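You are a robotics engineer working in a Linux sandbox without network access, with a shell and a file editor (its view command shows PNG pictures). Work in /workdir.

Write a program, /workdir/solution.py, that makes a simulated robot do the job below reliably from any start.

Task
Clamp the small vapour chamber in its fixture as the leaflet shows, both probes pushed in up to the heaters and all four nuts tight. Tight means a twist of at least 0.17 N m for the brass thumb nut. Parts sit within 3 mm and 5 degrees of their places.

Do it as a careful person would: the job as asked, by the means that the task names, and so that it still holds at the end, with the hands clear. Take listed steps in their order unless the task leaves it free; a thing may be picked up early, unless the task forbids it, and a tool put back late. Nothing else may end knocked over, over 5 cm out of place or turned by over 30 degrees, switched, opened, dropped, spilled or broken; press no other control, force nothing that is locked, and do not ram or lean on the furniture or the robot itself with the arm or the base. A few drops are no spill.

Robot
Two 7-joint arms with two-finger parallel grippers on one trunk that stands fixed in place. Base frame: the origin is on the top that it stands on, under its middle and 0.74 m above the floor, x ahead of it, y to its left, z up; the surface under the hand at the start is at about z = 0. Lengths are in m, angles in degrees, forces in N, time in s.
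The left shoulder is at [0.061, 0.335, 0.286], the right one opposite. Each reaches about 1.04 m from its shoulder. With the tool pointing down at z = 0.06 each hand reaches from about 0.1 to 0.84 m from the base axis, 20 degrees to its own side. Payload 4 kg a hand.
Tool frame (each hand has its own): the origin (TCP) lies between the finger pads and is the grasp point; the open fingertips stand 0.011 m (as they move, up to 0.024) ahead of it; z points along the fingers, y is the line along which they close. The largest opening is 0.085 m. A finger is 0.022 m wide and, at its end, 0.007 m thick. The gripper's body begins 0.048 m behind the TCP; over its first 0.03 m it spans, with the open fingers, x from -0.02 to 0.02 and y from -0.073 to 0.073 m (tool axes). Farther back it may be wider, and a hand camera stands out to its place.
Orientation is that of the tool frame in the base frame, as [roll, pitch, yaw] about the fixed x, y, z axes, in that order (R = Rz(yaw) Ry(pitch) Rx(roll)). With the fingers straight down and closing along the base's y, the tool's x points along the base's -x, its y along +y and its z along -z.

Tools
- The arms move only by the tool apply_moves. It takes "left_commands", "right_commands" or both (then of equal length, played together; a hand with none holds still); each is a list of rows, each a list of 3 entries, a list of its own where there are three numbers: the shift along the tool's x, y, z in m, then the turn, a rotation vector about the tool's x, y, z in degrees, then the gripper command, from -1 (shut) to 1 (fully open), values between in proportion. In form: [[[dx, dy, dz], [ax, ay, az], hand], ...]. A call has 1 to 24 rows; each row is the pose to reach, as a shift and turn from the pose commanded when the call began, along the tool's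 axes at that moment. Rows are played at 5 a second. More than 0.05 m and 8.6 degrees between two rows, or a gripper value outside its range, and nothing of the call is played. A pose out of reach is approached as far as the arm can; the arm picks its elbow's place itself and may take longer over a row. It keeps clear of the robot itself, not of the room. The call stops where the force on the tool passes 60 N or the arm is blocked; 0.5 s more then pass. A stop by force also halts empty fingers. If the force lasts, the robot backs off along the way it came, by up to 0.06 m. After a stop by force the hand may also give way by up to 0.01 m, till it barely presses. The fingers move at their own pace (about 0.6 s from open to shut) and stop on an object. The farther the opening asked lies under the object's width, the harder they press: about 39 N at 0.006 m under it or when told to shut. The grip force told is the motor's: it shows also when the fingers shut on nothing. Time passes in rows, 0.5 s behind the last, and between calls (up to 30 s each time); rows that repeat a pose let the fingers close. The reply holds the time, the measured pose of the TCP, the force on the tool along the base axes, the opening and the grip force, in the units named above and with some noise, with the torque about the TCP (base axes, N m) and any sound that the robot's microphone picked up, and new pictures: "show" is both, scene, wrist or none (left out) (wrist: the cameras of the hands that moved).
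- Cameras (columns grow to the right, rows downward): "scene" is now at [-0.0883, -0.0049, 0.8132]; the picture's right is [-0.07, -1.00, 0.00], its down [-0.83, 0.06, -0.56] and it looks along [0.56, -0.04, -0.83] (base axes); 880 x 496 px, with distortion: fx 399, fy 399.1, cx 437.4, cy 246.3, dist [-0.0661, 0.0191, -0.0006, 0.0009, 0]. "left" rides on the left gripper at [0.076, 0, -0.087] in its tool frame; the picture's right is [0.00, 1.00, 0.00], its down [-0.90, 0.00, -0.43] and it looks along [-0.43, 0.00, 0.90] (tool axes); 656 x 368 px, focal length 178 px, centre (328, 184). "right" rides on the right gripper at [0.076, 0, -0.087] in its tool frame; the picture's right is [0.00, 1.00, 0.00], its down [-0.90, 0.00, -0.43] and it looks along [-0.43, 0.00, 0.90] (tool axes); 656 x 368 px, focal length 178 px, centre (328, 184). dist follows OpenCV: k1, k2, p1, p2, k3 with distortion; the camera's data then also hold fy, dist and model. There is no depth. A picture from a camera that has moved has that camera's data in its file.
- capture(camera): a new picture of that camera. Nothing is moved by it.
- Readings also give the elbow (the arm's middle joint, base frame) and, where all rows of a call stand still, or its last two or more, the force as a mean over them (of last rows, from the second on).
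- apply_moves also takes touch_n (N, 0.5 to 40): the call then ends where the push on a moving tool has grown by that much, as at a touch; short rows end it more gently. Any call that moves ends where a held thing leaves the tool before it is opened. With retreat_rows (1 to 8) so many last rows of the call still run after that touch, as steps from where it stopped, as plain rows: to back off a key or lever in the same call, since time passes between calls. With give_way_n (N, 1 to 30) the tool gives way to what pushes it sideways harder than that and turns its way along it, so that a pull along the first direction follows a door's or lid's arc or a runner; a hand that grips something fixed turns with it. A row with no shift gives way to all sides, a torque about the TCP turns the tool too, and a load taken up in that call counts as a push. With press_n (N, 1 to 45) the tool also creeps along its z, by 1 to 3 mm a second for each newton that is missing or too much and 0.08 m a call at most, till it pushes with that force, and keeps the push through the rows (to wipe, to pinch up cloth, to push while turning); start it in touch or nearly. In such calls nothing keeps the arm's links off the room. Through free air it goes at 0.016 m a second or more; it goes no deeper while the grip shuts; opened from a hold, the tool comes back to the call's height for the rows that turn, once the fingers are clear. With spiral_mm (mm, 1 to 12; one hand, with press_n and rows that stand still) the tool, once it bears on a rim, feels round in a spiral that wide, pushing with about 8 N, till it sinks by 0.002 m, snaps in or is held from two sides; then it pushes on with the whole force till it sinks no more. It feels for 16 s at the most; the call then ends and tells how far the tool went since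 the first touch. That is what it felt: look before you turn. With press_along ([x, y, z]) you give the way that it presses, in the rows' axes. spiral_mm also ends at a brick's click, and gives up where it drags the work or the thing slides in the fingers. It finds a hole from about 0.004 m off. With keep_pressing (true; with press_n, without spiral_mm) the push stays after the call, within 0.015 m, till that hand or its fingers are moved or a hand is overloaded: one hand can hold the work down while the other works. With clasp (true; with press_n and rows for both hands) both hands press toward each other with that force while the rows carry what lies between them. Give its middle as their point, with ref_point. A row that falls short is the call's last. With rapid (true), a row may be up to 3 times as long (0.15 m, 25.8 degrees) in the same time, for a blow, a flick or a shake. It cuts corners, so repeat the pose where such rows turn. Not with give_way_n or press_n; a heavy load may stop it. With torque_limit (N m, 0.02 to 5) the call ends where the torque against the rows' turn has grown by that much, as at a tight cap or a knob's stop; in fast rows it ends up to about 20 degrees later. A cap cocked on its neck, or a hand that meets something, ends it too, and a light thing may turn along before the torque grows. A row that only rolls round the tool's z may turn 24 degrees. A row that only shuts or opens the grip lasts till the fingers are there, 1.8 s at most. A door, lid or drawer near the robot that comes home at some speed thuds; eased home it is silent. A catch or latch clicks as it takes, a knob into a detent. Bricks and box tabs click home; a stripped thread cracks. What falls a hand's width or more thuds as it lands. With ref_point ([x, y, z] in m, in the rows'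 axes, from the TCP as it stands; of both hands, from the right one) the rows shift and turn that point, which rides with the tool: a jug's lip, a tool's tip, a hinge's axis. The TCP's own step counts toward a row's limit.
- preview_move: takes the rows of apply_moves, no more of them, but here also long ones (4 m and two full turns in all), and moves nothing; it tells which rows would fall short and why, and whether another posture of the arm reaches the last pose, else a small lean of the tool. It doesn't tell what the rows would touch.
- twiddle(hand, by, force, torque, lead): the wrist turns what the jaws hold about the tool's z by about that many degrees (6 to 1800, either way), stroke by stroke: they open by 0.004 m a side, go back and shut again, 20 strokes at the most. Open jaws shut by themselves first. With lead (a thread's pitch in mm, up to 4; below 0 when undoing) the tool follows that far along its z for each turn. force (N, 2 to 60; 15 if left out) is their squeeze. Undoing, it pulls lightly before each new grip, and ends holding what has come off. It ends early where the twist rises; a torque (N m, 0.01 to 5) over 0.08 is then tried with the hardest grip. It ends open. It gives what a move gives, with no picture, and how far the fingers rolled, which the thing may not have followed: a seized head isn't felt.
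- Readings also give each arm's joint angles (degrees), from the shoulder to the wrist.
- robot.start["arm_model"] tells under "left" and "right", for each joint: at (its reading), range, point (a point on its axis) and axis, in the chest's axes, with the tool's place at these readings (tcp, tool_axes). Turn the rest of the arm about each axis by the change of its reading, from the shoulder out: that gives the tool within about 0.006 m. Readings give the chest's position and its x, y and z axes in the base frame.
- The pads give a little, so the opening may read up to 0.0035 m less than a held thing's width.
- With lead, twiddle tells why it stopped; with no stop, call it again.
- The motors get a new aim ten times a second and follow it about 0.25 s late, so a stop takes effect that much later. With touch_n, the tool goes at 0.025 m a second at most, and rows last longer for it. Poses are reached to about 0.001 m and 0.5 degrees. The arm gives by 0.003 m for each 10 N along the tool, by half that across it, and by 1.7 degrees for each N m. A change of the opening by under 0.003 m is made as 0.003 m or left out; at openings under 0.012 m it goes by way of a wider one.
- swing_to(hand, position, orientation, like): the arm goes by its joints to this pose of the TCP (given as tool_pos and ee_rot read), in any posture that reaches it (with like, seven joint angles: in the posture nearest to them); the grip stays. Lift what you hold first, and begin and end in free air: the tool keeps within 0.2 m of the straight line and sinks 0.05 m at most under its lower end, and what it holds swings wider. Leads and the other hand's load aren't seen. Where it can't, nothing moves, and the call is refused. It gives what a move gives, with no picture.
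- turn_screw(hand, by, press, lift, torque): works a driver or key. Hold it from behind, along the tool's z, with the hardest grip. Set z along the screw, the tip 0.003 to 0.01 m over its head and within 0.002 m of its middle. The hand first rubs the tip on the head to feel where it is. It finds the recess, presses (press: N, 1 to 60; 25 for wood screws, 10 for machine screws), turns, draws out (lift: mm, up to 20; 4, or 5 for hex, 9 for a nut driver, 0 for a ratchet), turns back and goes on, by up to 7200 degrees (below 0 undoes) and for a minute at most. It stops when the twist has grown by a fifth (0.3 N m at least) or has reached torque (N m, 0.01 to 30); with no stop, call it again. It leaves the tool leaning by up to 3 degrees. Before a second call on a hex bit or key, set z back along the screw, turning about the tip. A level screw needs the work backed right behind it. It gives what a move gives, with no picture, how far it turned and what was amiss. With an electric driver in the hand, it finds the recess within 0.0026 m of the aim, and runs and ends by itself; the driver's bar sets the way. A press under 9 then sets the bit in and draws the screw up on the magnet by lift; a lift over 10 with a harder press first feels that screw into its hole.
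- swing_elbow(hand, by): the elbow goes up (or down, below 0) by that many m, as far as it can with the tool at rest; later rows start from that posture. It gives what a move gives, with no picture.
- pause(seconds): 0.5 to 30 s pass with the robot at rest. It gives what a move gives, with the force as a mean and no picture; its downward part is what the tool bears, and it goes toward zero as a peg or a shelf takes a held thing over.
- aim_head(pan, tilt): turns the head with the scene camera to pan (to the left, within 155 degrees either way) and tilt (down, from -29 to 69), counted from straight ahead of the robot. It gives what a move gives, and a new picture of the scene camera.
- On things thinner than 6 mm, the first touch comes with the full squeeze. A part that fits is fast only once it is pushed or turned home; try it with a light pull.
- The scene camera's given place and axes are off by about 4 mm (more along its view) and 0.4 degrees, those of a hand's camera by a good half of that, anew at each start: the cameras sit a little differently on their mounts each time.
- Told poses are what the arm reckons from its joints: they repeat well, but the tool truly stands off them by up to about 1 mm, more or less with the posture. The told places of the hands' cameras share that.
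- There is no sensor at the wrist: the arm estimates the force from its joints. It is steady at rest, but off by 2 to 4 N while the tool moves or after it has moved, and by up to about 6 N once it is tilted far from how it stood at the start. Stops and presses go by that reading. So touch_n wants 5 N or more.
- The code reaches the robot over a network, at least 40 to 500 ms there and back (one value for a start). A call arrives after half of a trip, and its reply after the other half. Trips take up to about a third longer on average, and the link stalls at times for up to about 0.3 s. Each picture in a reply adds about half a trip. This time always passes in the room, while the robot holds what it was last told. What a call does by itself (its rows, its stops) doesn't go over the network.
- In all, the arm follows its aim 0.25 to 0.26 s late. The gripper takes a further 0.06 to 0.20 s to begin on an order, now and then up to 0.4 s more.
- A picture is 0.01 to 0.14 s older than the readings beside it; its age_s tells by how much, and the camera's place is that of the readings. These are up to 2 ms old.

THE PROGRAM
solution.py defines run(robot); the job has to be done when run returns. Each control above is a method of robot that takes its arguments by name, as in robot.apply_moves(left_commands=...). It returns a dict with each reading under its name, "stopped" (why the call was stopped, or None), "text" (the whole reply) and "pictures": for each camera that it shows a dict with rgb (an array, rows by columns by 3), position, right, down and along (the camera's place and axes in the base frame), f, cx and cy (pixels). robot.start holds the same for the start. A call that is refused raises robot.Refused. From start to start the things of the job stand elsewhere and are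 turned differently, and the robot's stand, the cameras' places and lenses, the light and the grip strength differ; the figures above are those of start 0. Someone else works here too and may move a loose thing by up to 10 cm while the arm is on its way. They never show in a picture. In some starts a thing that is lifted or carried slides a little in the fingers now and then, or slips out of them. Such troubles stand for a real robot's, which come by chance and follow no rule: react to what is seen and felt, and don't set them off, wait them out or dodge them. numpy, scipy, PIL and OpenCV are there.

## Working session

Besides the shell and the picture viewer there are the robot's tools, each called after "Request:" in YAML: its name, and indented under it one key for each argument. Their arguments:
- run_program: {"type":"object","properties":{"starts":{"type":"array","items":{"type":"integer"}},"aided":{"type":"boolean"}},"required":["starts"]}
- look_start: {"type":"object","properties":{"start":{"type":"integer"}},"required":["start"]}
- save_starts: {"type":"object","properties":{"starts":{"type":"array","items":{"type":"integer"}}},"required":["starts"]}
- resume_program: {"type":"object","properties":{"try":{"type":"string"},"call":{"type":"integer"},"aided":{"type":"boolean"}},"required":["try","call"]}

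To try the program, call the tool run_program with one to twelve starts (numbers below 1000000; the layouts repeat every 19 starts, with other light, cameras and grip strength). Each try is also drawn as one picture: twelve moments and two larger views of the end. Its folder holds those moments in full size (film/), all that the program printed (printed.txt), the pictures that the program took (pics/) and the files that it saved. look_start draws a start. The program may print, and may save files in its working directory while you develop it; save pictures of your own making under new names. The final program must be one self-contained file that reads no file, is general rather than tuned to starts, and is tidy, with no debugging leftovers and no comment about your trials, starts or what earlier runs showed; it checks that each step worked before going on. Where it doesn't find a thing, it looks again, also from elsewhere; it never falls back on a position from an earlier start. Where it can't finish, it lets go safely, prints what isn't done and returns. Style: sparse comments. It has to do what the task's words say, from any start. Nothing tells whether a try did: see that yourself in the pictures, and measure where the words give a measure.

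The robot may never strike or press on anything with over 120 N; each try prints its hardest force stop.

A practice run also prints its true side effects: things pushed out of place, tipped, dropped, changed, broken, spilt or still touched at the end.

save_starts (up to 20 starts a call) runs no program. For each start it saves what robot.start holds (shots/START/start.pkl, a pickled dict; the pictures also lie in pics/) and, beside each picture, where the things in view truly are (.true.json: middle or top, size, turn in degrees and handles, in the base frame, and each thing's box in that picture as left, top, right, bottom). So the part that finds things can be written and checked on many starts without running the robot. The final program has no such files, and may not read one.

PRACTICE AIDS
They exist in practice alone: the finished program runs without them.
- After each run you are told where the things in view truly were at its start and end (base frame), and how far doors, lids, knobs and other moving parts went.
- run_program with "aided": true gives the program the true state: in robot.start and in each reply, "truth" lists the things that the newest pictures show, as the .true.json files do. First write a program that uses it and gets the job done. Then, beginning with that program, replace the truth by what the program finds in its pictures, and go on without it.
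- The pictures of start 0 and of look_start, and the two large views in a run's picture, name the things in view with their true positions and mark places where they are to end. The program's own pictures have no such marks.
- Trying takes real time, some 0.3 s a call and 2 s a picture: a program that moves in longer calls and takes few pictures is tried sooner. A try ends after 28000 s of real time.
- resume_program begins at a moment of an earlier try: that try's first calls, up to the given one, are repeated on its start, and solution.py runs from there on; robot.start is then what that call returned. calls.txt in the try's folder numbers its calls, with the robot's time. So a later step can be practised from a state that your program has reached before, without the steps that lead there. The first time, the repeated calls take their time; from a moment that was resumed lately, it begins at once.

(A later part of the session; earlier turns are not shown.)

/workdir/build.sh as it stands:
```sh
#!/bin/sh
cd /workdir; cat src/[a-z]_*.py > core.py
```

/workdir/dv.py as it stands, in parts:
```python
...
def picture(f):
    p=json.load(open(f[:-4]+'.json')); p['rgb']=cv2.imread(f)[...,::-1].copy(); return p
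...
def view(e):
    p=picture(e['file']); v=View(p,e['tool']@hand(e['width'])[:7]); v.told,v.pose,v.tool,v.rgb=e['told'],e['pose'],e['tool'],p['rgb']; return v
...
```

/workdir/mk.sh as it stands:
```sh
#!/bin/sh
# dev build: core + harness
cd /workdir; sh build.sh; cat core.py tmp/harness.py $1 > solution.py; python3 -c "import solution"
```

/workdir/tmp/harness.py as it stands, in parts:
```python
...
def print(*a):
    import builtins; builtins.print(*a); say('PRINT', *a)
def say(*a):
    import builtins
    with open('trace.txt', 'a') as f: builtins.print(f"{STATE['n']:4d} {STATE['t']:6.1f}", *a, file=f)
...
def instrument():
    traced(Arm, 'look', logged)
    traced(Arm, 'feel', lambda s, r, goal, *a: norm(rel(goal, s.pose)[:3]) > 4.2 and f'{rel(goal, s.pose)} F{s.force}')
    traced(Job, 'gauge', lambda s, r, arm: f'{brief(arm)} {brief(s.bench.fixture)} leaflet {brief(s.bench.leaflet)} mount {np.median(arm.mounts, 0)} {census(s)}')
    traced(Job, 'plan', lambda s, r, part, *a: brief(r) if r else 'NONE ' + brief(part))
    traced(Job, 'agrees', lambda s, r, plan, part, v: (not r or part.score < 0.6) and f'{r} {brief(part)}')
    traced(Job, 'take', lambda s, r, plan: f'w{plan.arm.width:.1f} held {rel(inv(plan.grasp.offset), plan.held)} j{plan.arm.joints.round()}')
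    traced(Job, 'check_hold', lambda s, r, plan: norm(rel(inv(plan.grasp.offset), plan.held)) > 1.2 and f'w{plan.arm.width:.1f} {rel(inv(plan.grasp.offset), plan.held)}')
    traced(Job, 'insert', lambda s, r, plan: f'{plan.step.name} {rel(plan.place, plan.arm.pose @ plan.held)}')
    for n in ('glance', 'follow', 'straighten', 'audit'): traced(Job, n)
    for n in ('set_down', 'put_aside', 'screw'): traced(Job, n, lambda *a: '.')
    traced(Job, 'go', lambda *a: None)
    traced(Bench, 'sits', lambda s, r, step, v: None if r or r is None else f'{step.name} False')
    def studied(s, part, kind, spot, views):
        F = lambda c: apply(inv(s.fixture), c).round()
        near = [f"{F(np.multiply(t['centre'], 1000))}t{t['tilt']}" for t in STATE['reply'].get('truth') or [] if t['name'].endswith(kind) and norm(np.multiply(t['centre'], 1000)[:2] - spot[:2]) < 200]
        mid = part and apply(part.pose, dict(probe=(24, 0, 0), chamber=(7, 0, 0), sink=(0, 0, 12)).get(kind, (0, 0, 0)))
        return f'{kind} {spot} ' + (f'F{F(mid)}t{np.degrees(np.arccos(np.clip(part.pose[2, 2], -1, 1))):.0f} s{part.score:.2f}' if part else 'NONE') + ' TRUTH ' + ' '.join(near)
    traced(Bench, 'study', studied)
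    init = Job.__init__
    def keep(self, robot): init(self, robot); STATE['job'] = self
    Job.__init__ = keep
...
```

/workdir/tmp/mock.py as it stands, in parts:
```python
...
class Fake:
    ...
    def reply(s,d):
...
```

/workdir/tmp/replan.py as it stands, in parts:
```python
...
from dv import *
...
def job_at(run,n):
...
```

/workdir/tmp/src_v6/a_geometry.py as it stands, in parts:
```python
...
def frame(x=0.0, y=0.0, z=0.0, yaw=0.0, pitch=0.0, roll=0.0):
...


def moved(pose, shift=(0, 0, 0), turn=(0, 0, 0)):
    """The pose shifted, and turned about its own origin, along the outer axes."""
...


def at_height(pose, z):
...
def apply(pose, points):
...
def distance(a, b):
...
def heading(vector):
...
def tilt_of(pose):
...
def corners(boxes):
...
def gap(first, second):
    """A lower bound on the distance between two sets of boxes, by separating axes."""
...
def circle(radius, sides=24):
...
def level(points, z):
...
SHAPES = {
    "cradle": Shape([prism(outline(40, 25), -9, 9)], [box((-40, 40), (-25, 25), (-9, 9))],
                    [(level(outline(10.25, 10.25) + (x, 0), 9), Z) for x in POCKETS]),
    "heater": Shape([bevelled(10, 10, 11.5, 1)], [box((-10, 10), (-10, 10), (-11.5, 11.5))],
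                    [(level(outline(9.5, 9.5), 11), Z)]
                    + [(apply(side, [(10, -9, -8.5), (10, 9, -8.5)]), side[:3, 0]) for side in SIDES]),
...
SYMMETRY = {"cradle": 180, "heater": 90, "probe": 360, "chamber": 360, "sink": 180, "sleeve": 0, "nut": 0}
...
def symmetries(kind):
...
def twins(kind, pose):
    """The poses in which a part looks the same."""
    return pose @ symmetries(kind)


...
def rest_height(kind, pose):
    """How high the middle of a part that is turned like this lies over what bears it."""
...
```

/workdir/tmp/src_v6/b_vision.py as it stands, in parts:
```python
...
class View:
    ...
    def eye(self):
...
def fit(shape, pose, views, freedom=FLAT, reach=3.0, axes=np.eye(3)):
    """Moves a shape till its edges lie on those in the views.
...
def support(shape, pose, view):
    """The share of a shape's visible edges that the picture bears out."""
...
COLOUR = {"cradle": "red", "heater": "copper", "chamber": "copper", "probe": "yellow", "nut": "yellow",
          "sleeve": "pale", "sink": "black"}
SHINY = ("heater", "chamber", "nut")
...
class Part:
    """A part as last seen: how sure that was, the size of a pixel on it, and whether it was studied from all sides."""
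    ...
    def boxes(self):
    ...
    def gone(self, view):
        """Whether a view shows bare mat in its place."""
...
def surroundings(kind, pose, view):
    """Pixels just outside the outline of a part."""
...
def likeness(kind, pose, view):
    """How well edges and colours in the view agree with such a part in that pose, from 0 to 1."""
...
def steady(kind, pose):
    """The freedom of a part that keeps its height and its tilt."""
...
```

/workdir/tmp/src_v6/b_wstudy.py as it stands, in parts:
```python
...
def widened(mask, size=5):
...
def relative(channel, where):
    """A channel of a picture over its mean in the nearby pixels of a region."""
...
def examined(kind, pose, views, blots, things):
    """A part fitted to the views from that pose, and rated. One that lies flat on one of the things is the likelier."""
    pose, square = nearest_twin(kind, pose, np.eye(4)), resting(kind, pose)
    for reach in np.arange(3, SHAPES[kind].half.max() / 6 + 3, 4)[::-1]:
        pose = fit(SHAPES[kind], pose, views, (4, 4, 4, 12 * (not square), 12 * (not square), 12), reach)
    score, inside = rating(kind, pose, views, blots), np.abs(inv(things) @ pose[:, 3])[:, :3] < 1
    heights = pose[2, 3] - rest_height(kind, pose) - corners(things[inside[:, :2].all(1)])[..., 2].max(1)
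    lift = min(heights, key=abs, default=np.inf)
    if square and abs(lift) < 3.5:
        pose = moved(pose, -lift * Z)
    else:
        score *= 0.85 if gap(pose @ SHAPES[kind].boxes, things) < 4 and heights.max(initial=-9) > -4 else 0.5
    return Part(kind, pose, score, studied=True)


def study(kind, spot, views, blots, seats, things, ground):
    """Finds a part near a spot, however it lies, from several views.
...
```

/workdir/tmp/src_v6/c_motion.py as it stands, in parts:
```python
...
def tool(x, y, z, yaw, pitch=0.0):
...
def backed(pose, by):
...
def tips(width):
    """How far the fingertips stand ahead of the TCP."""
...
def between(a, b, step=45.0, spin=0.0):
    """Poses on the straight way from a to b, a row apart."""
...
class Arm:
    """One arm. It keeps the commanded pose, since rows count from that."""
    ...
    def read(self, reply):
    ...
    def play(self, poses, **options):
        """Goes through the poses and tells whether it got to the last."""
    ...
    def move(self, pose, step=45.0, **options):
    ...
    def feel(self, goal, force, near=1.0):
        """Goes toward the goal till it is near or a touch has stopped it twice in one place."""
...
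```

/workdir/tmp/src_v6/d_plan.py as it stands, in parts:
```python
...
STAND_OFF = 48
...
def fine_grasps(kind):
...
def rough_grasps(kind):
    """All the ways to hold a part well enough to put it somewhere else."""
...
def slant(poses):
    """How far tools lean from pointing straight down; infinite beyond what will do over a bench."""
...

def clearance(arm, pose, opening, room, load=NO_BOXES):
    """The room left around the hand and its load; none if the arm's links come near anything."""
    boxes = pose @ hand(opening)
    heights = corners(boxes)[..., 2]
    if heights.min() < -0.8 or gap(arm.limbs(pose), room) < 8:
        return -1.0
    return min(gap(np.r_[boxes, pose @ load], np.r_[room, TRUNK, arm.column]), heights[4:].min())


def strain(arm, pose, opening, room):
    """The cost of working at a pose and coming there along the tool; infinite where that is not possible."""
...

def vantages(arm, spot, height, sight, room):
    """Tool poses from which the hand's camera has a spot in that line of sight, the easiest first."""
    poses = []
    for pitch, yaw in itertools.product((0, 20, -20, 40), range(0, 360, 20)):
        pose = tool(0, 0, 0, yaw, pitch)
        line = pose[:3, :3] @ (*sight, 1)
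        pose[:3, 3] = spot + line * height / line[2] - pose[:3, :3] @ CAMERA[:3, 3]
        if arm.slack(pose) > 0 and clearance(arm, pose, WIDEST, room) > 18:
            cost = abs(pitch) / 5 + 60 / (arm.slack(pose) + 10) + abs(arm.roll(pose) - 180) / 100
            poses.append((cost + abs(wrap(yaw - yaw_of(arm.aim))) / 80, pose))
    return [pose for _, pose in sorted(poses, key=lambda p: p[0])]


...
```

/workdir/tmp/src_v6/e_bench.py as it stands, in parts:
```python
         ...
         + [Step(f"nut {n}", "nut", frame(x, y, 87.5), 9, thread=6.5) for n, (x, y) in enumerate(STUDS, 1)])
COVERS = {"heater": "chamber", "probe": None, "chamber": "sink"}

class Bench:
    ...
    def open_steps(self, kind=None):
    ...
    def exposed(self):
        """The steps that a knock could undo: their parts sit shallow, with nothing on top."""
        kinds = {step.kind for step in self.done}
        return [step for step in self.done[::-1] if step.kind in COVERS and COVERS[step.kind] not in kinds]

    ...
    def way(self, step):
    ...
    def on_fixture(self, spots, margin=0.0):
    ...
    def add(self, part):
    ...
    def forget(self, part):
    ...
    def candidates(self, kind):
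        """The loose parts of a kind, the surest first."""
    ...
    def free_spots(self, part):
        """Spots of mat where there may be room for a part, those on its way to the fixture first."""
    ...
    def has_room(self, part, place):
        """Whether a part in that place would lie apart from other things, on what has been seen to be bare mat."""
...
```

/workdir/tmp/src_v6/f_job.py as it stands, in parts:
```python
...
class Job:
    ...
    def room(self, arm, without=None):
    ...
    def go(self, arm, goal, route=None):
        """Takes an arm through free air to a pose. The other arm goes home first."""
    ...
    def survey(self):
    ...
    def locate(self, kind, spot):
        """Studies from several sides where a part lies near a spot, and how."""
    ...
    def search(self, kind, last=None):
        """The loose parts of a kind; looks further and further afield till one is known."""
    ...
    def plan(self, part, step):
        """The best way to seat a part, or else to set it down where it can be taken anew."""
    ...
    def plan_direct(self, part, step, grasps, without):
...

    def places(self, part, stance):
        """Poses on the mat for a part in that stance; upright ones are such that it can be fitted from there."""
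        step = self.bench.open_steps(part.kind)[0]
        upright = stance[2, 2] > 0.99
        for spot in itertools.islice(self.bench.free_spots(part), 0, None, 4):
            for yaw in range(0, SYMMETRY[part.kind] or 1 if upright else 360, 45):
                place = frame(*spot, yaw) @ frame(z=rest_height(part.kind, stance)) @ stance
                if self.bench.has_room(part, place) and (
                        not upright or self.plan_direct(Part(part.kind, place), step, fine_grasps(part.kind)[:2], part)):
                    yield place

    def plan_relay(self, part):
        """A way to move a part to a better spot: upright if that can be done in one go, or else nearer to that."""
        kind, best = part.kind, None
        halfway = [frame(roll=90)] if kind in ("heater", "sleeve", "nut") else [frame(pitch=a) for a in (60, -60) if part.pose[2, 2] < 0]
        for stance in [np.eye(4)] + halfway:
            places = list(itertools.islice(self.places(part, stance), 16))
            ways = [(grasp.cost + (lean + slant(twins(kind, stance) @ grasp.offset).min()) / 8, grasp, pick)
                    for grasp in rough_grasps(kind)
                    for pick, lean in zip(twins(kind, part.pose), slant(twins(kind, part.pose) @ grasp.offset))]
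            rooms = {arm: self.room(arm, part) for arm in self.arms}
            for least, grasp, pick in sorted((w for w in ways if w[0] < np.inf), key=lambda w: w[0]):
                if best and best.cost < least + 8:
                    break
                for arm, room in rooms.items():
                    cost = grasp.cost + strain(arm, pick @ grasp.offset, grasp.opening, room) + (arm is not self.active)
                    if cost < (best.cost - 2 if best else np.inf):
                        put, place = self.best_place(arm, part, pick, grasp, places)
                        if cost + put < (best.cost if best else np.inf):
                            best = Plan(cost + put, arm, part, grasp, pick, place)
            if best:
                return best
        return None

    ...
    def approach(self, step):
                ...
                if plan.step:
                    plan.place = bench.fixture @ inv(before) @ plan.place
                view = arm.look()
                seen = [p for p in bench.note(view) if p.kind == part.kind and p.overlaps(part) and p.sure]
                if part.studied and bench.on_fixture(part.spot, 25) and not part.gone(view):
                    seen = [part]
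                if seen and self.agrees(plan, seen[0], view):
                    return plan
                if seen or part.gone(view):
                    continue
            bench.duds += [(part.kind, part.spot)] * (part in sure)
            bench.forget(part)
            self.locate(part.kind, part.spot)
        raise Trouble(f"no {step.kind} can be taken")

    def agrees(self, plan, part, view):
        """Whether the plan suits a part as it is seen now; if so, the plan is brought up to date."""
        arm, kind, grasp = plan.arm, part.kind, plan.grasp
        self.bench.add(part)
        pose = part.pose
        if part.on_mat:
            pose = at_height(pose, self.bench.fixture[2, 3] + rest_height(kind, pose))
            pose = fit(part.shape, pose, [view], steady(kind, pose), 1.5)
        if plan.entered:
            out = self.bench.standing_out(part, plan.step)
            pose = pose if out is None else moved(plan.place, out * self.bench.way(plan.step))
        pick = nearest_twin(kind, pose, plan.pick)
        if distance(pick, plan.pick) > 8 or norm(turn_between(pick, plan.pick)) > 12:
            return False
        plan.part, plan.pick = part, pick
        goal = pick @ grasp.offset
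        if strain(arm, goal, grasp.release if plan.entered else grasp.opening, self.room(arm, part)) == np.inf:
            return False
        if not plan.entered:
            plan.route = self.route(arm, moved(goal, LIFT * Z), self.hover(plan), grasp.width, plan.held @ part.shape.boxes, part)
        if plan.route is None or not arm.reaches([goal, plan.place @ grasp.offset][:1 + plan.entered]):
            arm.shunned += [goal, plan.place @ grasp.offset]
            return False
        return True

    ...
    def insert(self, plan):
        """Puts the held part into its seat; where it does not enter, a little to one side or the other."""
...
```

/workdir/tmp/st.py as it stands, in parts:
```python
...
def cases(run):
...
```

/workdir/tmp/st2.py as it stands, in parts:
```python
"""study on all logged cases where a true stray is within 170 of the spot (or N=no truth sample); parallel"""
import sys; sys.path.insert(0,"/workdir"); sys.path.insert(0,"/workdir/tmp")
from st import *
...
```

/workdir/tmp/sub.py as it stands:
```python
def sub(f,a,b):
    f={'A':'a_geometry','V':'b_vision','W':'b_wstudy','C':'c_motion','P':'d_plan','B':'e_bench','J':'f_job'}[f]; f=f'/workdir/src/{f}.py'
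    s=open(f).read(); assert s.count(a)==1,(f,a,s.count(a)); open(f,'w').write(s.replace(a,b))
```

```bash
cd /workdir; cat > tmp/e1.py <<'EOF'
import sys; sys.path.insert(0,'/workdir/tmp')
from sub import sub
sub('A','''    """The poses in which a part looks the same."""
    return pose @ symmetries(kind)''','''    """The poses in which a part looks the same. Those of a round part that lies over are counted from the level."""
    spin = heading(pose[2, :2]) if not SYMMETRY[kind] and tilt_of(pose) > 5 else 0
    return pose @ frame(yaw=spin) @ symmetries(kind)''')
sub('J','''        self.bench.add(part)
        pose = part.pose
        if part.on_mat:
            pose = at_height(pose, self.bench.fixture[2, 3] + rest_height(kind, pose))
            pose = fit(part.shape, pose, [view], steady(kind, pose), 1.5)
        if plan.entered:''','''        if part.on_mat:
            pose = at_height(part.pose, self.bench.fixture[2, 3] + rest_height(kind, part.pose))
            part.pose = fit(part.shape, pose, [view], steady(kind, pose), 1.5)
        self.bench.add(part)
        pose = part.pose
        if plan.entered:''')
sub('J','''        if strain(arm, goal, grasp.release if plan.entered else grasp.opening, self.room(arm, part)) == np.inf:
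            return False
''','''        if strain(arm, goal, grasp.release if plan.entered else grasp.opening, self.room(arm, part)) == np.inf:
            arm.shunned.append(goal)
            return False
''')
sub('J','''    def places(self, part, stance):
        """Poses on the mat for a part in that stance; upright ones are such that it can be fitted from there."""
        step = self.bench.open_steps(part.kind)[0]
        upright = stance[2, 2] > 0.99
        for spot in itertools.islice(self.bench.free_spots(part), 0, None, 4):
            for yaw in range(0, SYMMETRY[part.kind] or 1 if upright else 360, 45):
                place = frame(*spot, yaw) @ frame(z=rest_height(part.kind, stance)) @ stance
                if self.bench.has_room(part, place) and (
                        not upright or self.plan_direct(Part(part.kind, place), step, fine_grasps(part.kind)[:2], part)):
                    yield place
''','''    def places(self, part, stance):
        """Poses on the mat for a part in that stance, such that the work can go on from there."""
        for spot in itertools.islice(self.bench.free_spots(part), 0, None, 4):
            for yaw in range(0, SYMMETRY[part.kind] or 1 if stance[2, 2] > 0.99 else 360, 45):
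                place = frame(*spot, yaw) @ frame(z=rest_height(part.kind, stance)) @ stance
                if self.bench.has_room(part, place) and self.handy(Part(part.kind, place), part):
                    yield place

    def handy(self, part, without):
        """Whether a part could be fitted from where it is, or be stood up from there, or will tip over by itself."""
        if part.upright:
            return self.plan_direct(part, self.bench.open_steps(part.kind)[0], fine_grasps(part.kind)[:2], without)
        rooms = {arm: self.room(arm, without) for arm in self.arms}
        return not part.on_mat or any(strain(arm, pick @ grasp.offset, grasp.opening, room) < 25
                                      for _, grasp, pick in turnings(part, np.eye(4))[:24] for arm, room in rooms.items())
''')
sub('J','''            ways = [(grasp.cost + (lean + slant(twins(kind, stance) @ grasp.offset).min()) / 8, grasp, pick)
                    for grasp in rough_grasps(kind)
                    for pick, lean in zip(twins(kind, part.pose), slant(twins(kind, part.pose) @ grasp.offset))]
            rooms = {arm: self.room(arm, part) for arm in self.arms}
            for least, grasp, pick in sorted((w for w in ways if w[0] < np.inf), key=lambda w: w[0]):
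''','''            rooms = {arm: self.room(arm, part) for arm in self.arms}
            for least, grasp, pick in turnings(part, stance):
''')
sub('P','''def clearance(arm,''','''def turnings(part, stance):
    """The ways to take a part so that it can be put down in that stance, as (least cost, grasp, twin pose), the best first."""
    picks, puts = twins(part.kind, part.pose), twins(part.kind, stance)
    ways = [(grasp.cost + (lean + slant(puts @ grasp.offset).min()) / 8, grasp, pick)
            for grasp in rough_grasps(part.kind) for pick, lean in zip(picks, slant(picks @ grasp.offset)) if lean < np.inf]
    return sorted((way for way in ways if way[0] < np.inf), key=lambda way: way[0])


def clearance(arm,''')
sub('B','''COVERS = {"heater": "chamber", "probe": None, "chamber": "sink"}''','''COVERS = {"heater": "chamber", "probe": None, "chamber": "sink", "sleeve": "nut"}''')
sub('B','''"""The steps that a knock could undo: their parts sit shallow, with nothing on top."""''','''"""The steps that a mishap could undo: their parts show, with nothing on top."""''')
sub('W','''    return Part(kind, pose, score, studied=True)


def study(''','''    buried = gap(pose[None] @ np.diag([0.1, 0.1, 0.1, 1]), things) < -4
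    return Part(kind, pose, score * (not buried), studied=True)


def study(''')
EOF
python3 tmp/e1.py; sh build.sh; export OMP_NUM_THREADS=1; time python3 tmp/st2.py -v 021_start7 021_start8 019_start17:296
```

```text
021_7:90 heater s0.56 F[-88. -15.  24.] t0 | F[-87. -15.  24.] t0 3s
021_7:117 heater s0.87 F[-143.    0.   12.] t0 | F[-143.   -0.   12.] t0 3s
021_7:167 heater s0.35 F[-59.  -4.  18.] t90 | F[-59.  -4.  22.] t90 BAD 9s
021_7:194 heater s0.86 F[-171.   92.   12.] t0 | F[-171.   92.   12.] t0 2s
021_7:260 probe s0.51 F[-27. -36.  30.] t17 | F[-26. -37.  31.] t17 2s
021_7:286 probe s0.85 F[-142.   24.    8.] t0 | F[-142.   24.    8.] t0 3s
021_7:355 probe s0.41 F[-25.  -5.  20.] t0 | F[-25.  -2.  31.] t17 BAD 8s
021_7:386 probe s0.84 F[-142.   81.    8.] t0 | F[-143.   83.    7.] t0 2s
021_7:523 sleeve s0.87 F[ 74. -30.   8.] t90 | F[ 74. -30.   6.] t90 4s
021_7:563 sleeve s0.80 F[ 95. -61.   8.] t90 | F[ 96. -61.   6.] t90 4s
021_7:588 sleeve s0.73 F[ 96. -61.   8.] t90 | F[ 97. -61.   6.] t90 3s
021_7:614 sleeve s0.93 F[ 97. -61.   8.] t90 | F[ 98. -61.   6.] t90 3s
021_7:639 sleeve s0.88 F[ 96. -59.   8.] t90 | F[ 96. -59.   6.] t90 3s
021_7:899 sleeve s0.93 F[-49. -42.  25.] t0 | F[-48. -41.  25.] t0 4s
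021_7:924 sleeve s0.94 F[-142.   -0.   13.] t0 | F[-142.   -0.   13.] t0 3s
021_7:989 sleeve s0.50 F[ 7. 80. 41.] t83 | F[-13. 224.   6.] t90 BAD 6s
021_7:1002 sleeve s0.30 F[25. 71. 72.] t75 BAD 8s
021_7:1033 sleeve s0.87 F[ 98. -62.  13.] t0 BAD 2s
021_7:1120 nut s0.74 F[-37.  18.  62.] t0 | F[-37.  18.  61.] t0 7s
021_7:1156 nut s0.90 F[-174.   -1.    8.] t0 | F[-173.   -1.    9.] t0 4s
021_7:1218 nut s0.86 F[-90. -80.  20.] t0 | F[-90. -80.  21.] t0 4s
021_7:1245 nut s0.89 F[ -84. -150.    8.] t0 | F[ -83. -150.    9.] t0 4s
021_8:113 heater s0.51 F[ -0. -21.  28.] t0 | F[ -1. -21.  29.] t0 3s
021_8:141 probe s0.66 F[-95.  40.  16.] t169 | F[-47.  40.  26.] t11 BAD 3s
021_8:168 probe s0.83 F[-127.   15.    8.] t0 | F[-125.   12.   10.] t4 BAD 2s
021_8:238 probe s0.85 F[-145.  -24.    8.] t0 | F[-144.  -25.    7.] t0 3s
021_8:319 chamber s0.86 F[ 80. 158.   2.] t0 | F[ 80. 158.   2.] t0 4s
021_8:387 sleeve s0.65 F[ -0. -66.  66.] t0 | F[ -1. -66.  66.] t0 4s
021_8:412 sleeve s0.90 F[ 97. -31.  13.] t0 | F[ 97. -31.  13.] t0 3s
021_8:464 sleeve s0.87 F[  -8. -150.   13.] t0 | F[  -9. -151.   13.] t0 3s
021_8:496 sleeve s0.83 F[-90.  -2.  20.] t90 | F[-91.  -1.  18.] t90 3s
021_8:505 sleeve s0.83 F[-91.  -1.  20.] t90 | F[-91.  -1.  18.] t90 3s
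021_8:515 sleeve s0.79 F[-91.  -2.  20.] t90 | F[-91.  -1.  18.] t90 3s
021_8:524 sleeve s0.82 F[-91.  -2.  20.] t90 | F[-91.  -1.  18.] t90 3s
019_17:296 sleeve s0.59 F[ 109. -118.    8.] t90 | F[ 110. -119.    6.] t90 4s
7 bad of 35
real	1m15.950s
user	1m58.722s
sys	0m22.144s
```

```bash
cd /workdir; cat > tmp/e1.py <<'EOF'
import sys; sys.path.insert(0,'/workdir/tmp')
from sub import sub
sub('B','''"shiny" if other in SHINY else COLOUR[other]''','''"shiny" if other in (*SHINY, kind) else COLOUR[other]''')
sub('W','''        picture[plate & (relative(view.value, plate) > 1.15)] = 1
''','''        picture[widened(~widened(~plate | (relative(view.value, plate) < 1.15), 3), 3)] = 1
''')
EOF
python3 tmp/e1.py; sh build.sh; export OMP_NUM_THREADS=1; time python3 tmp/st2.py -v 021_start7:899,989,1002,523,924 021_start8:387,496,505,515 019_start17:296; cat tmp/bl.py
```

```text
021_7:523 sleeve s0.87 F[ 75. -30.   8.] t89 | F[ 74. -30.   6.] t90 4s
021_7:899 sleeve s0.93 F[-49. -42.  25.] t0 | F[-48. -41.  25.] t0 4s
021_7:924 sleeve s0.94 F[-142.   -0.   13.] t0 | F[-142.   -0.   13.] t0 3s
021_7:989 sleeve s0.41 F[-71.  47.  20.] t90 | F[-13. 224.   6.] t90 BAD 6s
021_7:1002 sleeve s0.27 F[25. 72. 69.] t90 BAD 7s
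021_8:387 sleeve s0.66 F[ -0. -66.  66.] t0 | F[ -1. -66.  66.] t0 4s
021_8:496 sleeve s0.83 F[-90.  -2.  20.] t90 | F[-91.  -1.  18.] t90 3s
021_8:505 sleeve s0.83 F[-91.  -1.  20.] t90 | F[-91.  -1.  18.] t90 3s
021_8:515 sleeve s0.81 F[-91.  -2.  20.] t90 | F[-91.  -1.  18.] t90 3s
019_17:296 sleeve s0.59 F[ 109. -118.    8.] t90 | F[ 110. -119.    6.] t90 4s
2 bad of 10
"""bl.py RUN:n ... draws views, blots and the studied pose"""
import sys; sys.path.insert(0,"/workdir"); sys.path.insert(0,"/workdir/tmp")
from st import *
import core
ims=[]; keep={}
plain=core.study
def spy(kind,spot,views,blots,*a): keep['b']=blots; return plain(kind,spot,views,blots,*a)
core.study=spy
for a in sys.argv[1:]:
    run,_,ns=a.partition(':')
    for n,es,kind,spot in cases(run):
        if str(n) not in ns.split(','): continue
        b=bench_of(es[-1]); vs=[view(e) for e in es]; p=b.study(kind,spot,vs); c=p.spot if p else spot
        print(n,kind,p and (round(p.score,2),apply(inv(b.fixture),c).round(),round(true_tilt(p.pose))))
        R=int(max(40,1.5*norm(SHAPES[kind].half))); S=250; row=[]
        for v,bl in zip(vs,keep['b']):
            row.append(cv2.resize(show(v,c,R,max(1,S//2//R),[v.edges(p.shape,p.pose)[0][::2]] if p else []),(S,S)))
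        for v,bl in zip(vs,keep['b']):
            w=copy.copy(v); w.rgb=np.stack([np.clip(bl,0,1)*255,(bl==0)*90+np.clip(bl,0,1)*200*(bl==1),np.clip(-bl,0,1.5)*120],-1).astype(np.uint8)
            row.append(cv2.resize(show(w,c,R,max(1,S//2//R)),(S,S)))
        ims+=row+[row[0]*0]*(6-len(row))
save(ims,6)
real	0m22.474s
user	0m34.353s
sys	0m6.850s
```

```bash
cd /workdir; OMP_NUM_THREADS=1 python3 tmp/bl.py 021_start7:989,1002,899 021_start8:496,387
```

```text
899 sleeve (np.float64(0.93), array([-49., -42.,  25.]), 0)
989 sleeve (np.float64(0.41), array([-71.,  47.,  20.]), 90)
1002 sleeve (np.float64(0.27), array([25., 72., 69.]), 90)
387 sleeve (np.float64(0.66), array([ -0., -66.,  66.]), 0)
496 sleeve (np.float64(0.83), array([-90.,  -2.,  20.]), 90)
```

View /workdir/tmp/a.png

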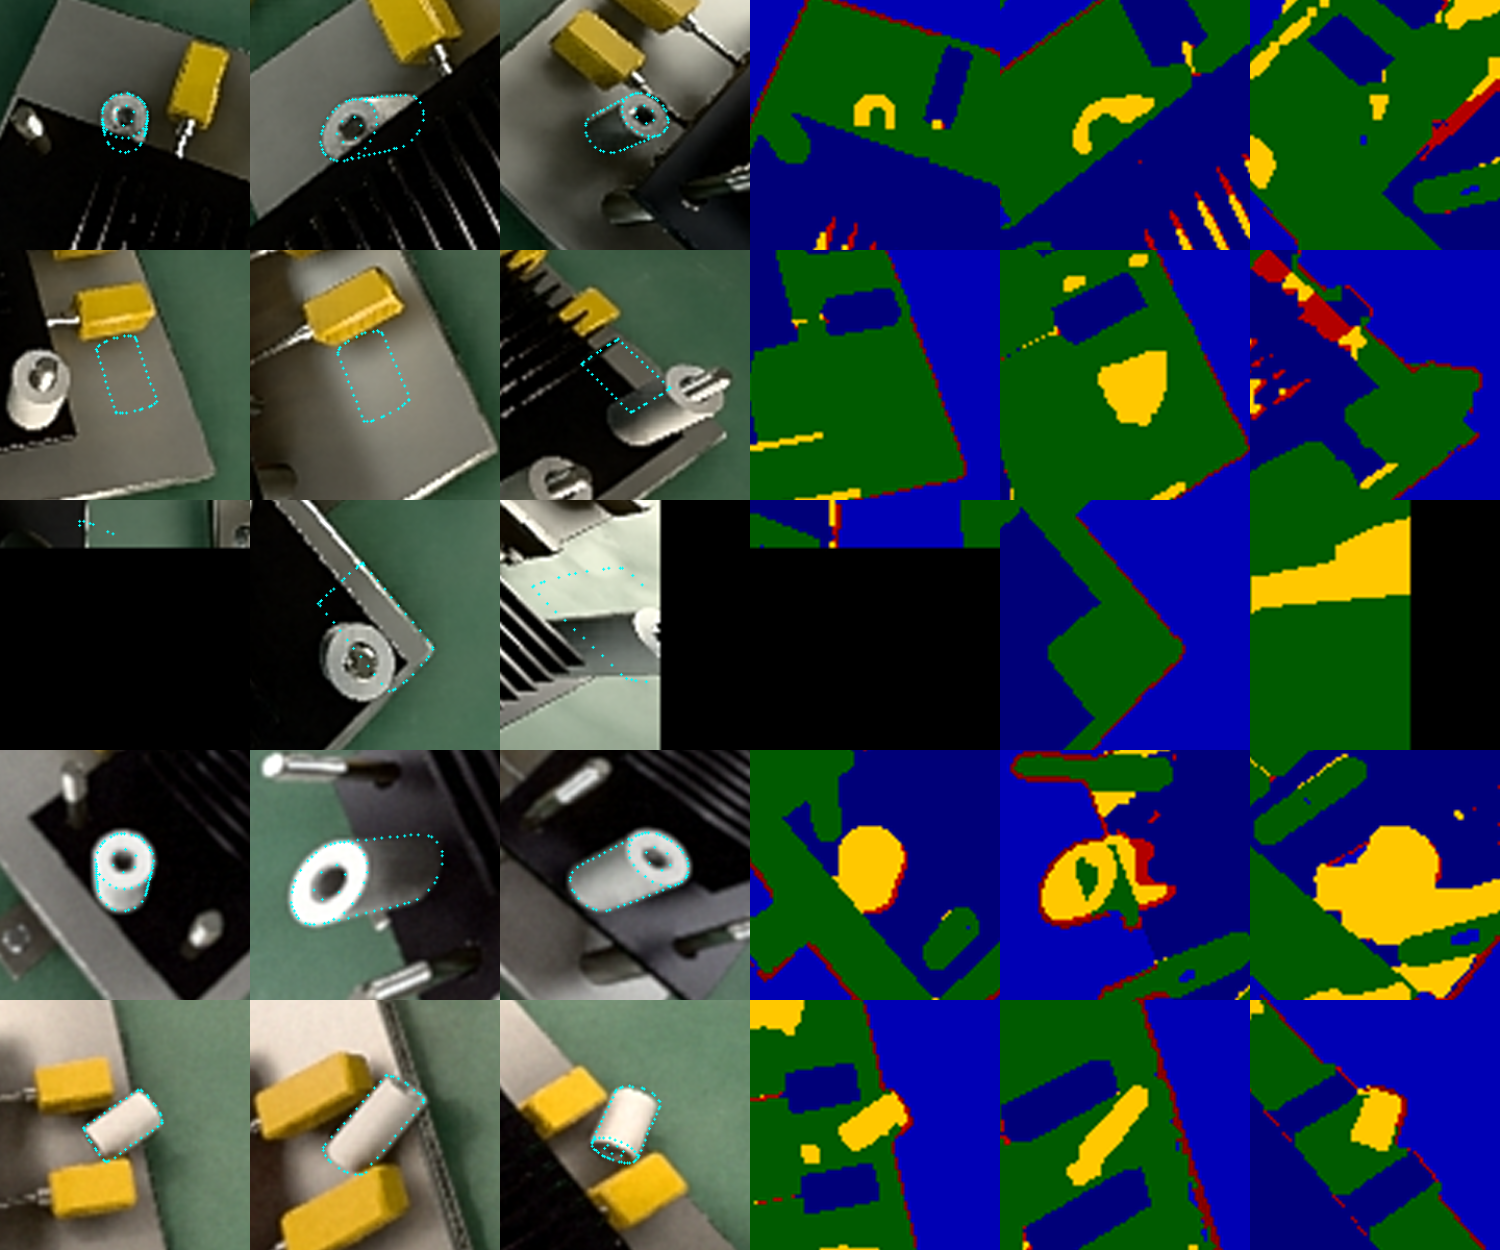

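```bash
cd /workdir; cat > tmp/e1.py <<'EOF'
import sys; sys.path.insert(0,'/workdir/tmp')
from sub import sub
sub('W','''        total += likeness(kind, near, view) * (1 - beyond) * (b[surroundings(kind, near, view)] < 0.3).mean() ** (1 + (kind == "sink"))
''','''        apart = (b[surroundings(kind, near, view)] < 0.3).mean() ** (1 + (kind == "sink"))
        edged = min(1.0, 2 * support(SHAPES[kind], near, view)) if kind == "sleeve" else 1.0
        total += likeness(kind, near, view) * (1 - beyond) * apart * edged
''')
EOF
python3 tmp/e1.py; sh build.sh; export OMP_NUM_THREADS=1; time python3 tmp/st2.py -v 021_start7:899,989,1002,523,924 021_start8:387,496,505,515 019_start17:296; ls runs | grep 01[6-9] | tr '\n' ' '; grep -c "study sleeve" runs/01[6-9]*/trace.txt | grep -v ":0"
```

```text
021_7:523 sleeve s0.87 F[ 75. -30.   8.] t89 | F[ 74. -30.   6.] t90 3s
021_7:899 sleeve s0.93 F[-49. -42.  25.] t0 | F[-48. -41.  25.] t0 4s
021_7:924 sleeve s0.94 F[-142.   -0.   13.] t0 | F[-142.   -0.   13.] t0 3s
021_7:989 sleeve s0.29 F[-50. -29.  65.] t85 | F[-13. 224.   6.] t90 BAD 6s
021_7:1002 sleeve s0.25 F[24. 71. 71.] t90 BAD 6s
021_8:387 sleeve s0.66 F[ -0. -66.  66.] t0 | F[ -1. -66.  66.] t0 4s
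021_8:496 sleeve s0.83 F[-90.  -2.  20.] t90 | F[-91.  -1.  18.] t90 3s
021_8:505 sleeve s0.83 F[-91.  -1.  20.] t90 | F[-91.  -1.  18.] t90 3s
021_8:515 sleeve s0.81 F[-91.  -2.  20.] t90 | F[-91.  -1.  18.] t90 3s
019_17:296 sleeve s0.59 F[ 109. -118.    8.] t90 | F[ 110. -119.    6.] t90 3s
2 bad of 10
016_start0 016_start18 016_start4 016_start6 017_start6 018_start10 018_start11 018_start2 018_start5 018_start6 018_start7 019_start0 019_start1 019_start12 019_start14 019_start15 019_start16 019_start17 019_start18 019_start3 019_start4 019_start8 019_start9 runs/018_start2/trace.txt:6
runs/018_start6/trace.txt:51
runs/018_start7/trace.txt:1
runs/019_start17/trace.txt:4
real	0m22.894s
user	0m33.977s
sys	0m7.040s
```

```bash
cd /workdir; cat > tmp/e1.py <<'EOF'
import sys; sys.path.insert(0,'/workdir/tmp')
from sub import sub
sub('P','''def vantages(''','''def strokes(arm, part, room):
    """Ways to draw a part into the open with the shut fingertips on top of it, as (cost, start, end)."""
    body = part.boxes[:1]
    top = body[0, :3, 3] + Z / np.abs(inv(body[0])[:3, 2]).max()
    walls = room[corners(room)[..., 2].max(1) > part.spot[2]]
    for pitch, yaw in itertools.product((0, 20, -20), range(0, 360, 30)):
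        start = backed(tool(*top, yaw, pitch), tips(0))
        cost = strain(arm, start, 0, room)
        for way in level(circle(1, 12), 0) if cost < np.inf else ():
            for far in range(6, 56, 6):
                end, free = moved(start, far * way), gap(frame(*far * way) @ body, walls)
                if free < min(0, gap(body, walls)) - 1.5 or clearance(arm, end, 0, room) < 0.3:
                    break
                yield cost / 3 + far / 20 - min(free, 20) + 8 * sum(distance(end, p) < 20 for p in arm.shunned), start, end


def vantages(''')
sub('J','''                if seen or part.gone(view):
                    continue
            bench.duds''','''                if seen or part.gone(view):
                    continue
            elif part.studied and part.score > 0.35:
                self.nudge(part)
            bench.duds''')
sub('J','''    def agrees(self,''','''    def nudge(self, part):
        """Draws a part that cannot be taken where it lies a little way into the open."""
        ways = [(*stroke, arm) for arm in self.arms for stroke in strokes(arm, part, self.room(arm, part))]
        if not ways:
            return
        _, start, end, arm = min(ways, key=lambda way: way[0])
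        arm.opening, self.disturbed = 0, self.disturbed or self.bench.on_fixture(part.spot, 40)
        arm.shunned.append(end)
        self.go(arm, backed(start, STAND_OFF))
        arm.move(backed(start, 10), 8)
        arm.feel(backed(start, -5), 6)
        arm.play(between(arm.aim, moved(arm.aim, (end - start)[:3, 3]), 3), press_n=5, give_way_n=10)
        arm.move(backed(arm.aim, STAND_OFF), 12)

    def agrees(self,''')
EOF
python3 tmp/e1.py; sh build.sh; cat > tmp/nud.py <<'EOF'
import sys; sys.path.insert(0,"/workdir"); sys.path.insert(0,"/workdir/tmp")
from replan import *
from st import cases
for a in sys.argv[1:]:
    run,_,ns=a.partition(':')
    for n,es,kind,spot in cases(run):
        if str(n) not in ns.split(','): continue
        j=job_at(run,n); b=j.bench; p=b.study(kind,spot,[view(e) for e in es]); b.add(p); t=time.time()
        F=lambda c: apply(inv(b.fixture),c).round()
        q=j.plan(p,b.open_steps(kind)[0]); print(run,n,kind,F(p.spot),'axis',(inv(b.fixture)@p.pose)[:3,0 if kind=='probe' else 2].round(2),round(p.score,2),'plan',q and round(q.cost,1),f'{time.time()-t:.0f}s'); t=time.time()
        W=sorted([(*s,arm) for arm in j.arms for s in strokes(arm,p,j.room(arm,p))],key=lambda w:w[0])
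        for w in W[:1]: print('   ',len(W),round(w[0],1),w[3].side,F(apply(w[1],tips(0)*Z)),F(apply(w[2],tips(0)*Z)),round(tilt_of(w[1])),f'{time.time()-t:.0f}s')
EOF
OMP_NUM_THREADS=1 python3 tmp/nud.py 021_start2:327 021_start11:210 021_start13:155 021_start8:496 021_start6:106 021_start7:639; for r in 2:327 11:210 13:155 6:106; do grep -E "^ *${r#*:} .*study" runs/021_start${r%:*}/trace.txt; done
```

```text
021_start2 327 probe [ 6. 60. 26.] axis [-0.12 -0.87  0.48] 0.63 plan None 1s
    56 -15.2 left [ 6. 60. 35.] [  5. 108.  35.] 0 0s
021_start11 210 probe [30. 11. 35.] axis [-0.81 -0.04  0.58] 0.74 plan None 2s
    2748 -18.1 left [30. 11. 45.] [51. -1. 45.] 0 2s
021_start13 155 probe [-74.  -4.  20.] axis [0.99 0.1  0.  ] 0.67 plan None 1s
    3980 -18.2 right [-74.  -4.  28.] [-74. -22.  28.] 0 3s
021_start8 496 sleeve [-90.  -2.  20.] axis [-0.9  -0.44  0.  ] 0.83 plan None 18s
    1264 -16.9 left [-90.  -2.  29.] [-126.   -2.   29.] 0 1s
021_start6 106 heater [-145.    1.   10.] axis [ 0.54 -0.84  0.  ] 0.88 plan 19.8 1s
    5745 -19.3 left [-145.    1.   20.] [-139.    1.   20.] 0 2s
021_start7 639 sleeve [ 96. -59.   8.] axis [0.01 1.   0.  ] 0.88 plan 19.1 6s
    3589 -19.3 right [ 96. -59.  16.] [102. -59.  16.] 0 2s
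 327  494.4 study probe [377.7  70.5  20.6] F[ 3. 39. 37.]t89 s0.64 TRUTH [ 3. 40. 37.]t90 [-49.  20.  19.]t90 
 210  329.1 study probe [387.7  20.3  54.6] F[11. 10. 49.]t144 s0.74 TRUTH [50. 13. 23.]t34 
 155  231.1 study probe [484.4 -10.2  39.5] F[-50.  -1.  20.]t0 s0.67 TRUTH [-49.  19.  19.]t0 [-51.  -2.  26.]t90 
 106  155.7 study heater [226.4  10.9  11.7] F[-145.    1.   10.]t90 s0.89 TRUTH [-145.    1.   10.]t90 
```

```bash
cd /workdir; python3 - <<'EOF'
s=open('tmp/harness.py').read()
s=s.replace("for n in ('glance', 'follow', 'straighten', 'audit')","for n in ('glance', 'follow', 'straighten', 'audit', 'nudge')")
open('tmp/harness.py','w').write(s)
EOF
cat > tmp/nudtest.py <<'EOF'

def work(self):
    self.survey()
    plain = Arm.play
    def play(arm, poses, **o):
        before = arm.pose
        r = plain(arm, poses, **o)
        if o: say('play', o, (arm.pose - before)[:3, 3], (poses[-1] - before)[:3, 3], arm.force, tilt_of(arm.pose), arm.reply['stopped'])
        if 'press_n' in o: say(arm.reply['text'][:300])
        return r
    Arm.play = play
    for kind in ('heater', 'probe', 'sleeve', 'nut'):
        part = self.search(kind)[0]
        self.locate(kind, part.spot)
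        part = min(self.bench.candidates(kind), key=lambda p: norm(p.spot - part.spot))
        for a in self.arms: a.shunned = [frame(*part.spot)] * 3
        self.nudge(part)
        self.bench.forget(part)
        self.locate(kind, part.spot)
Job.work = work
EOF
sh mk.sh tmp/nudtest.py
```

```text
(no output)
```

Request:
run_program:
  starts: [2]
  aided: true

```text
start 2: the program ran to its end; ended at 288 s after 163 calls; force stops 0; side effects: none; picture: runs/022_start2/film.png
truly, at the start (base frame, m): heater cradle middle [0.242, 0.247, 0.009], turned 53.0 degrees; copper heater middle [0.26, 0.403, 0.012], turned 146.0 degrees; thermocouple probe middle [0.33, -0.477, 0.008], turned -168.0 degrees; copper heater middle [0.391, 0.32, 0.012], turned 98.0 degrees; thermocouple probe middle [0.422, -0.263, 0.008], turned -156.0 degrees; small vapour chamber middle [0.432, 0.208, 0.002], turned -83.0 degrees; flanged heat sink middle [0.567, 0.413, 0.016], turned -71.0 degrees; spacer sleeve middle [0.258, -0.276, 0.013], turned 167.0 degrees; spacer sleeve middle [0.179, -0.325, 0.013], turned 114.0 degrees; spacer sleeve middle [0.226, -0.186, 0.013], turned -122.0 degrees; spacer sleeve middle [0.254, -0.328, 0.013], turned -73.0 degrees; brass thumb nut middle [0.45, -0.042, 0.009], turned -136.0 degrees; brass thumb nut middle [0.466, -0.172, 0.009], turned -126.0 degrees; brass thumb nut middle [0.229, -0.06, 0.009], turned -28.0 degrees; brass thumb nut middle [0.312, -0.26, 0.009], turned 155.0 degrees; test stack leaflet middle [0.601, 0.04, 0.133], turned -89.0 degrees
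truly, at the end (base frame, m): heater cradle middle [0.242, 0.247, 0.009], turned 53.0 degrees; copper heater middle [0.26, 0.403, 0.012], turned 146.0 degrees; thermocouple probe middle [0.33, -0.477, 0.008], turned -168.0 degrees; copper heater middle [0.415, 0.32, 0.012], turned 98.0 degrees; thermocouple probe middle [0.446, -0.263, 0.008], turned -157.0 degrees; small vapour chamber middle [0.432, 0.208, 0.002], turned -83.0 degrees; flanged heat sink middle [0.567, 0.413, 0.016], turned -71.0 degrees; spacer sleeve middle [0.258, -0.276, 0.013], turned 167.0 degrees; spacer sleeve middle [0.173, -0.329, 0.013], turned 125.0 degrees; spacer sleeve middle [0.226, -0.186, 0.013], turned -122.0 degrees; spacer sleeve middle [0.254, -0.328, 0.013], turned -73.0 degrees; brass thumb nut middle [0.472, -0.041, 0.009], turned -136.0 degrees; brass thumb nut middle [0.466, -0.172, 0.009], turned -126.0 degrees; brass thumb nut middle [0.229, -0.06, 0.009], turned -28.0 degrees; brass thumb nut middle [0.312, -0.26, 0.009], turned 155.0 degrees
The stack is built and clamped.
```

```bash
cd /workdir; cut -c1-260 runs/022_start2/trace.txt
```

```text
  22   34.9 gauge L [369.6  10.6   0.5]y-0t0 leaflet [502.  34.   0.]y3t0 mount [-0.2  1.6 -1.9] cradle:1.0 heater:0.9,0.9 probe:0.9,0.9 chamber:0.8 sink:0.9 sleeve:0.9,1.0,1.0,0.9,0.3,0.3,0.3,0.3,0.3,0.3,0.3 nut:0.9,0.9,0.9,0.9 cpu4
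  26   48.9   . swing_to {'hand': 'left', 'position': [0.43, 0.56, 0.37], 'orientation': [180.0, 0.0, 30.000000000000018], 'like': [np.float64(-31.295227127182805), 20, 0, 95, 0, 65, np.float64(1.2952271271828124)]}
  35   61.3 gauge R [369.9  10.1   0.5]y-0t0 leaflet [505.4  40.2   0. ]y1t0 mount [ 3.3 -1.7 -2.4] cradle:1.0 heater:0.9,0.9 probe:0.9,0.9,0.5,0.3,0.3 chamber:0.8 sink:0.9 sleeve:1.0,0.9,0.9,0.9,0.3,0.3,0.3,0.3,0.3,0.3,0.3 nut:0.9,0.9,0.9,0.9 cpu4
  44   74.6 study heater [391.2 320.4  11.5] F[ 20. 310.  12.]t0 s0.86 TRUTH [-111.  393.   11.]t0 [ 20. 310.  11.]t0 
  53   99.1 play {'touch_n': 6} [  0.1   0.1 -11.1] [ -0.2  -0.7 -15.2] [ 1.9 -0.6  0.4] 0.2236067069308983 stopped in row 5 (left hand): the force on the tool changed by as much as was asked; the commanded pose now lies on the row's line, as far along as the 
  54  100.2 play {'touch_n': 6} [0.3 0.  0.1] [-0.3 -0.8 -4.1] [ 1.9 -0.8 -1.5] 0.2236067069308983 stopped in row 2 (left hand): the force on the tool changed by as much as was asked; the commanded pose now lies on the row's line, as far along as the tool got
  54  100.2 feel [-1.  -0.1 -4.2 -0.1 -0.2 -0.2] F[ 1.9 -0.8 -1.5] 
  55  102.4 play {'press_n': 5, 'give_way_n': 10} [24.8 -0.4  0. ] [24.  0.  0.] [-1.1 -1.1  2.9] 0.20000000000163456 None
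  55  102.4 time: 102.4
left_tool_pos: [0.4169, 0.3203, 0.0469]
left_ee_rot: [-180.0, 0.2, -119.9]
left_force: [-1.1, -1.1, 2.9]
left_moment: [0.0, -0.3, 0.12]
left_gripper_width: 0.0
left_finger_force: 31.9
left_joint angles: [-12.5, 34.1, -19.2, 122.4, 24.4, 26.9, 94.4]
left_elbow: [0.288, 0.3871, 0.635]
righ
  56  104.0 nudge heater[391.5 319.9  12. ] y9 t0 s0.90 p1.1S -> None 
  66  113.0 study heater [391.5 319.9  12. ] F[ 45. 310.  12.]t0 s0.86 TRUTH [-110.  392.   11.]t0 [ 45. 309.  11.]t0 
  75  126.8 study probe [ 410.7 -238.9    8. ] F[  51. -271.    8.]t0 s0.86 TRUTH [  53. -274.    7.]t0 
  83  150.3 play {'touch_n': 6} [ -1.1   0.5 -10.9] [ -0.3   0.5 -15. ] [-1.3 -0.1  0.3] 0.10000000000384421 stopped in row 5 (right hand): the force on the tool changed by as much as was asked; the commanded pose now lies on the row's line, as far along as th
  84  151.5 play {'touch_n': 6} [0.9 0.  0. ] [ 0.8  0.  -4.1] [-2.4  0.5 -1.3] 0.10000000000384421 stopped in row 3 (right hand): the force on the tool changed by as much as was asked; the commanded pose now lies on the row's line, as far along as the tool go
  85  152.6 play {'touch_n': 6} [-0.1  0.   0. ] [-0.1  0.  -4.1] [-1.8 -0.2  0.4] 0.10000000000384421 stopped in row 2 (right hand): the force on the tool changed by as much as was asked; the commanded pose now lies on the row's line, as far along as the tool
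  86  154.8 play {'press_n': 5, 'give_way_n': 10} [24.2  0.   0. ] [24.  0.  0.] [-3.8 -0.9  6.6] 0.1414213203376504 None
  86  154.8 time: 154.8
left_tool_pos: [0.4299, 0.56, 0.37]
left_ee_rot: [180.0, -0.2, 30.1]
left_force: [0.3, -2.4, -0.3]
left_moment: [0.32, 0.03, -0.04]
left_gripper_width: 0.0853
left_finger_force: 0.1
left_joint angles: [-9.7, 17.6, 32.3, 75.9, -9.3, 88.9, 10.8]
left_elbow: [0.188, 0.3581, 0.6859]
right_to
  87  156.4 nudge probe[ 409.7 -239.4    8.5] y-66 t0 s0.89 p1.1S -> None cpu3
  97  164.7 study probe [ 409.7 -239.4    8.5] F[  76. -271.    8.]t0 s0.82 TRUTH [  77. -273.    7.]t0 
 110  189.4 study sleeve [ 178.6 -324.1   13. ] F[-191. -335.   13.]t0 s0.91 TRUTH [-111. -287.   12.]t0 [-190. -336.   12.]t0 [-143. -197.   12.]t0 [-115. -339.   12.]t0 
 115  205.7 play {'touch_n': 6} [-3.2 -2.6 -8.6] [ -4.4  -2.9 -14.6] [ 2.5 -0.5  0.3] 19.900241069479435 stopped in row 5 (left hand): the force on the tool changed by as much as was asked; the commanded pose now lies on the row's line, as far along as the too
 116  207.0 play {'touch_n': 6} [-0.2 -0.8  0.2] [-1.2 -0.3 -6. ] [2.2 1.  1.7] 19.900241069479435 stopped in row 3 (left hand): the force on the tool changed by as much as was asked; the commanded pose now lies on the row's line, as far along as the tool got
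 117  208.1 play {'touch_n': 6} [ 0.  -0.3 -0.1] [-1.   0.5 -6.2] [ 0.8 -1.5  1.4] 19.900241069479435 stopped in row 3 (left hand): the force on the tool changed by as much as was asked; the commanded pose now lies on the row's line, as far along as the tool g
 117  208.1 feel [-1.7  1.2 -5.9 -0.1  0.1 -0.1] F[ 0.8 -1.5  1.4] 
 118  209.5 play {'press_n': 5, 'give_way_n': 10} [ 8.2  4.2 -1.6] [10.4  6.   0. ] [ 0.2 -1.4  5.7] 20.10095384460253 None
 118  209.5 time: 209.5
left_tool_pos: [0.1933, -0.3164, 0.0491]
left_ee_rot: [179.8, 20.1, 30.0]
left_force: [0.2, -1.4, 5.7]
left_moment: [0.23, 0.21, -0.27]
left_gripper_width: 0.0
left_finger_force: 33.4
left_joint angles: [69.7, 59.5, 1.5, 61.0, -25.0, 58.6, -86.0]
left_elbow: [0.1911, -0.0078, 0.4992]
rig
 119  211.1 nudge sleeve[ 178.4 -323.1   13.5] y12 t0 s0.97 p1.0S -> None 
 130  224.7 study sleeve [ 178.4 -323.1   13.5] F[-196. -339.   13.]t0 s0.91 TRUTH [-111. -287.   12.]t0 [-196. -340.   12.]t0 [-143. -197.   12.]t0 [-115. -339.   12.]t0 
 140  241.5 study nut [447.9 -42.2   8.5] F[ 79. -51.   8.]t0 s0.89 TRUTH [ 80. -52.   8.]t0 [  97. -182.    8.]t0 cpu4
 148  264.4 play {'touch_n': 6} [  0.1   0.5 -11.5] [  0.3  -0.7 -15.5] [-1.8  0.2  0.3] 0.19999999999981224 stopped in row 5 (right hand): the force on the tool changed by as much as was asked; the commanded pose now lies on the row's line, as far along as th
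 149  265.6 play {'touch_n': 6} [0.  0.1 0. ] [ 0.2 -1.2 -4. ] [-2.7 -0.5  3.6] 0.19999999999981224 stopped in row 3 (right hand): the force on the tool changed by as much as was asked; the commanded pose now lies on the row's line, as far along as the tool go
 150  267.8 play {'press_n': 5, 'give_way_n': 10} [23.6  1.   0. ] [24.  0.  0.] [-3.1  0.7  5.9] 0.29999999999809657 None
 150  267.8 time: 267.8
left_tool_pos: [0.4302, 0.5597, 0.3702]
left_ee_rot: [-180.0, -0.3, 30.0]
left_force: [1.6, -0.9, -1.0]
left_moment: [0.2, 0.1, 0.01]
left_gripper_width: 0.0853
left_finger_force: 0.0
left_joint angles: [-13.2, 17.1, 27.0, 75.9, -7.7, 88.5, 9.4]
left_elbow: [0.182, 0.365, 0.6869]
right_t
 151  269.6 nudge nut[448.3 -41.7   9. ] y-3 t0 s0.91 p1.3S -> None 
 161  276.8 study nut [448.3 -41.7   9. ] F[102. -51.   8.]t0 s0.92 TRUTH [102. -51.   8.]t0 [  97. -182.    8.]t0 cpu4
 161  276.8 PRINT The stack is built and clamped.
 163  288.2 END cpu 66
```

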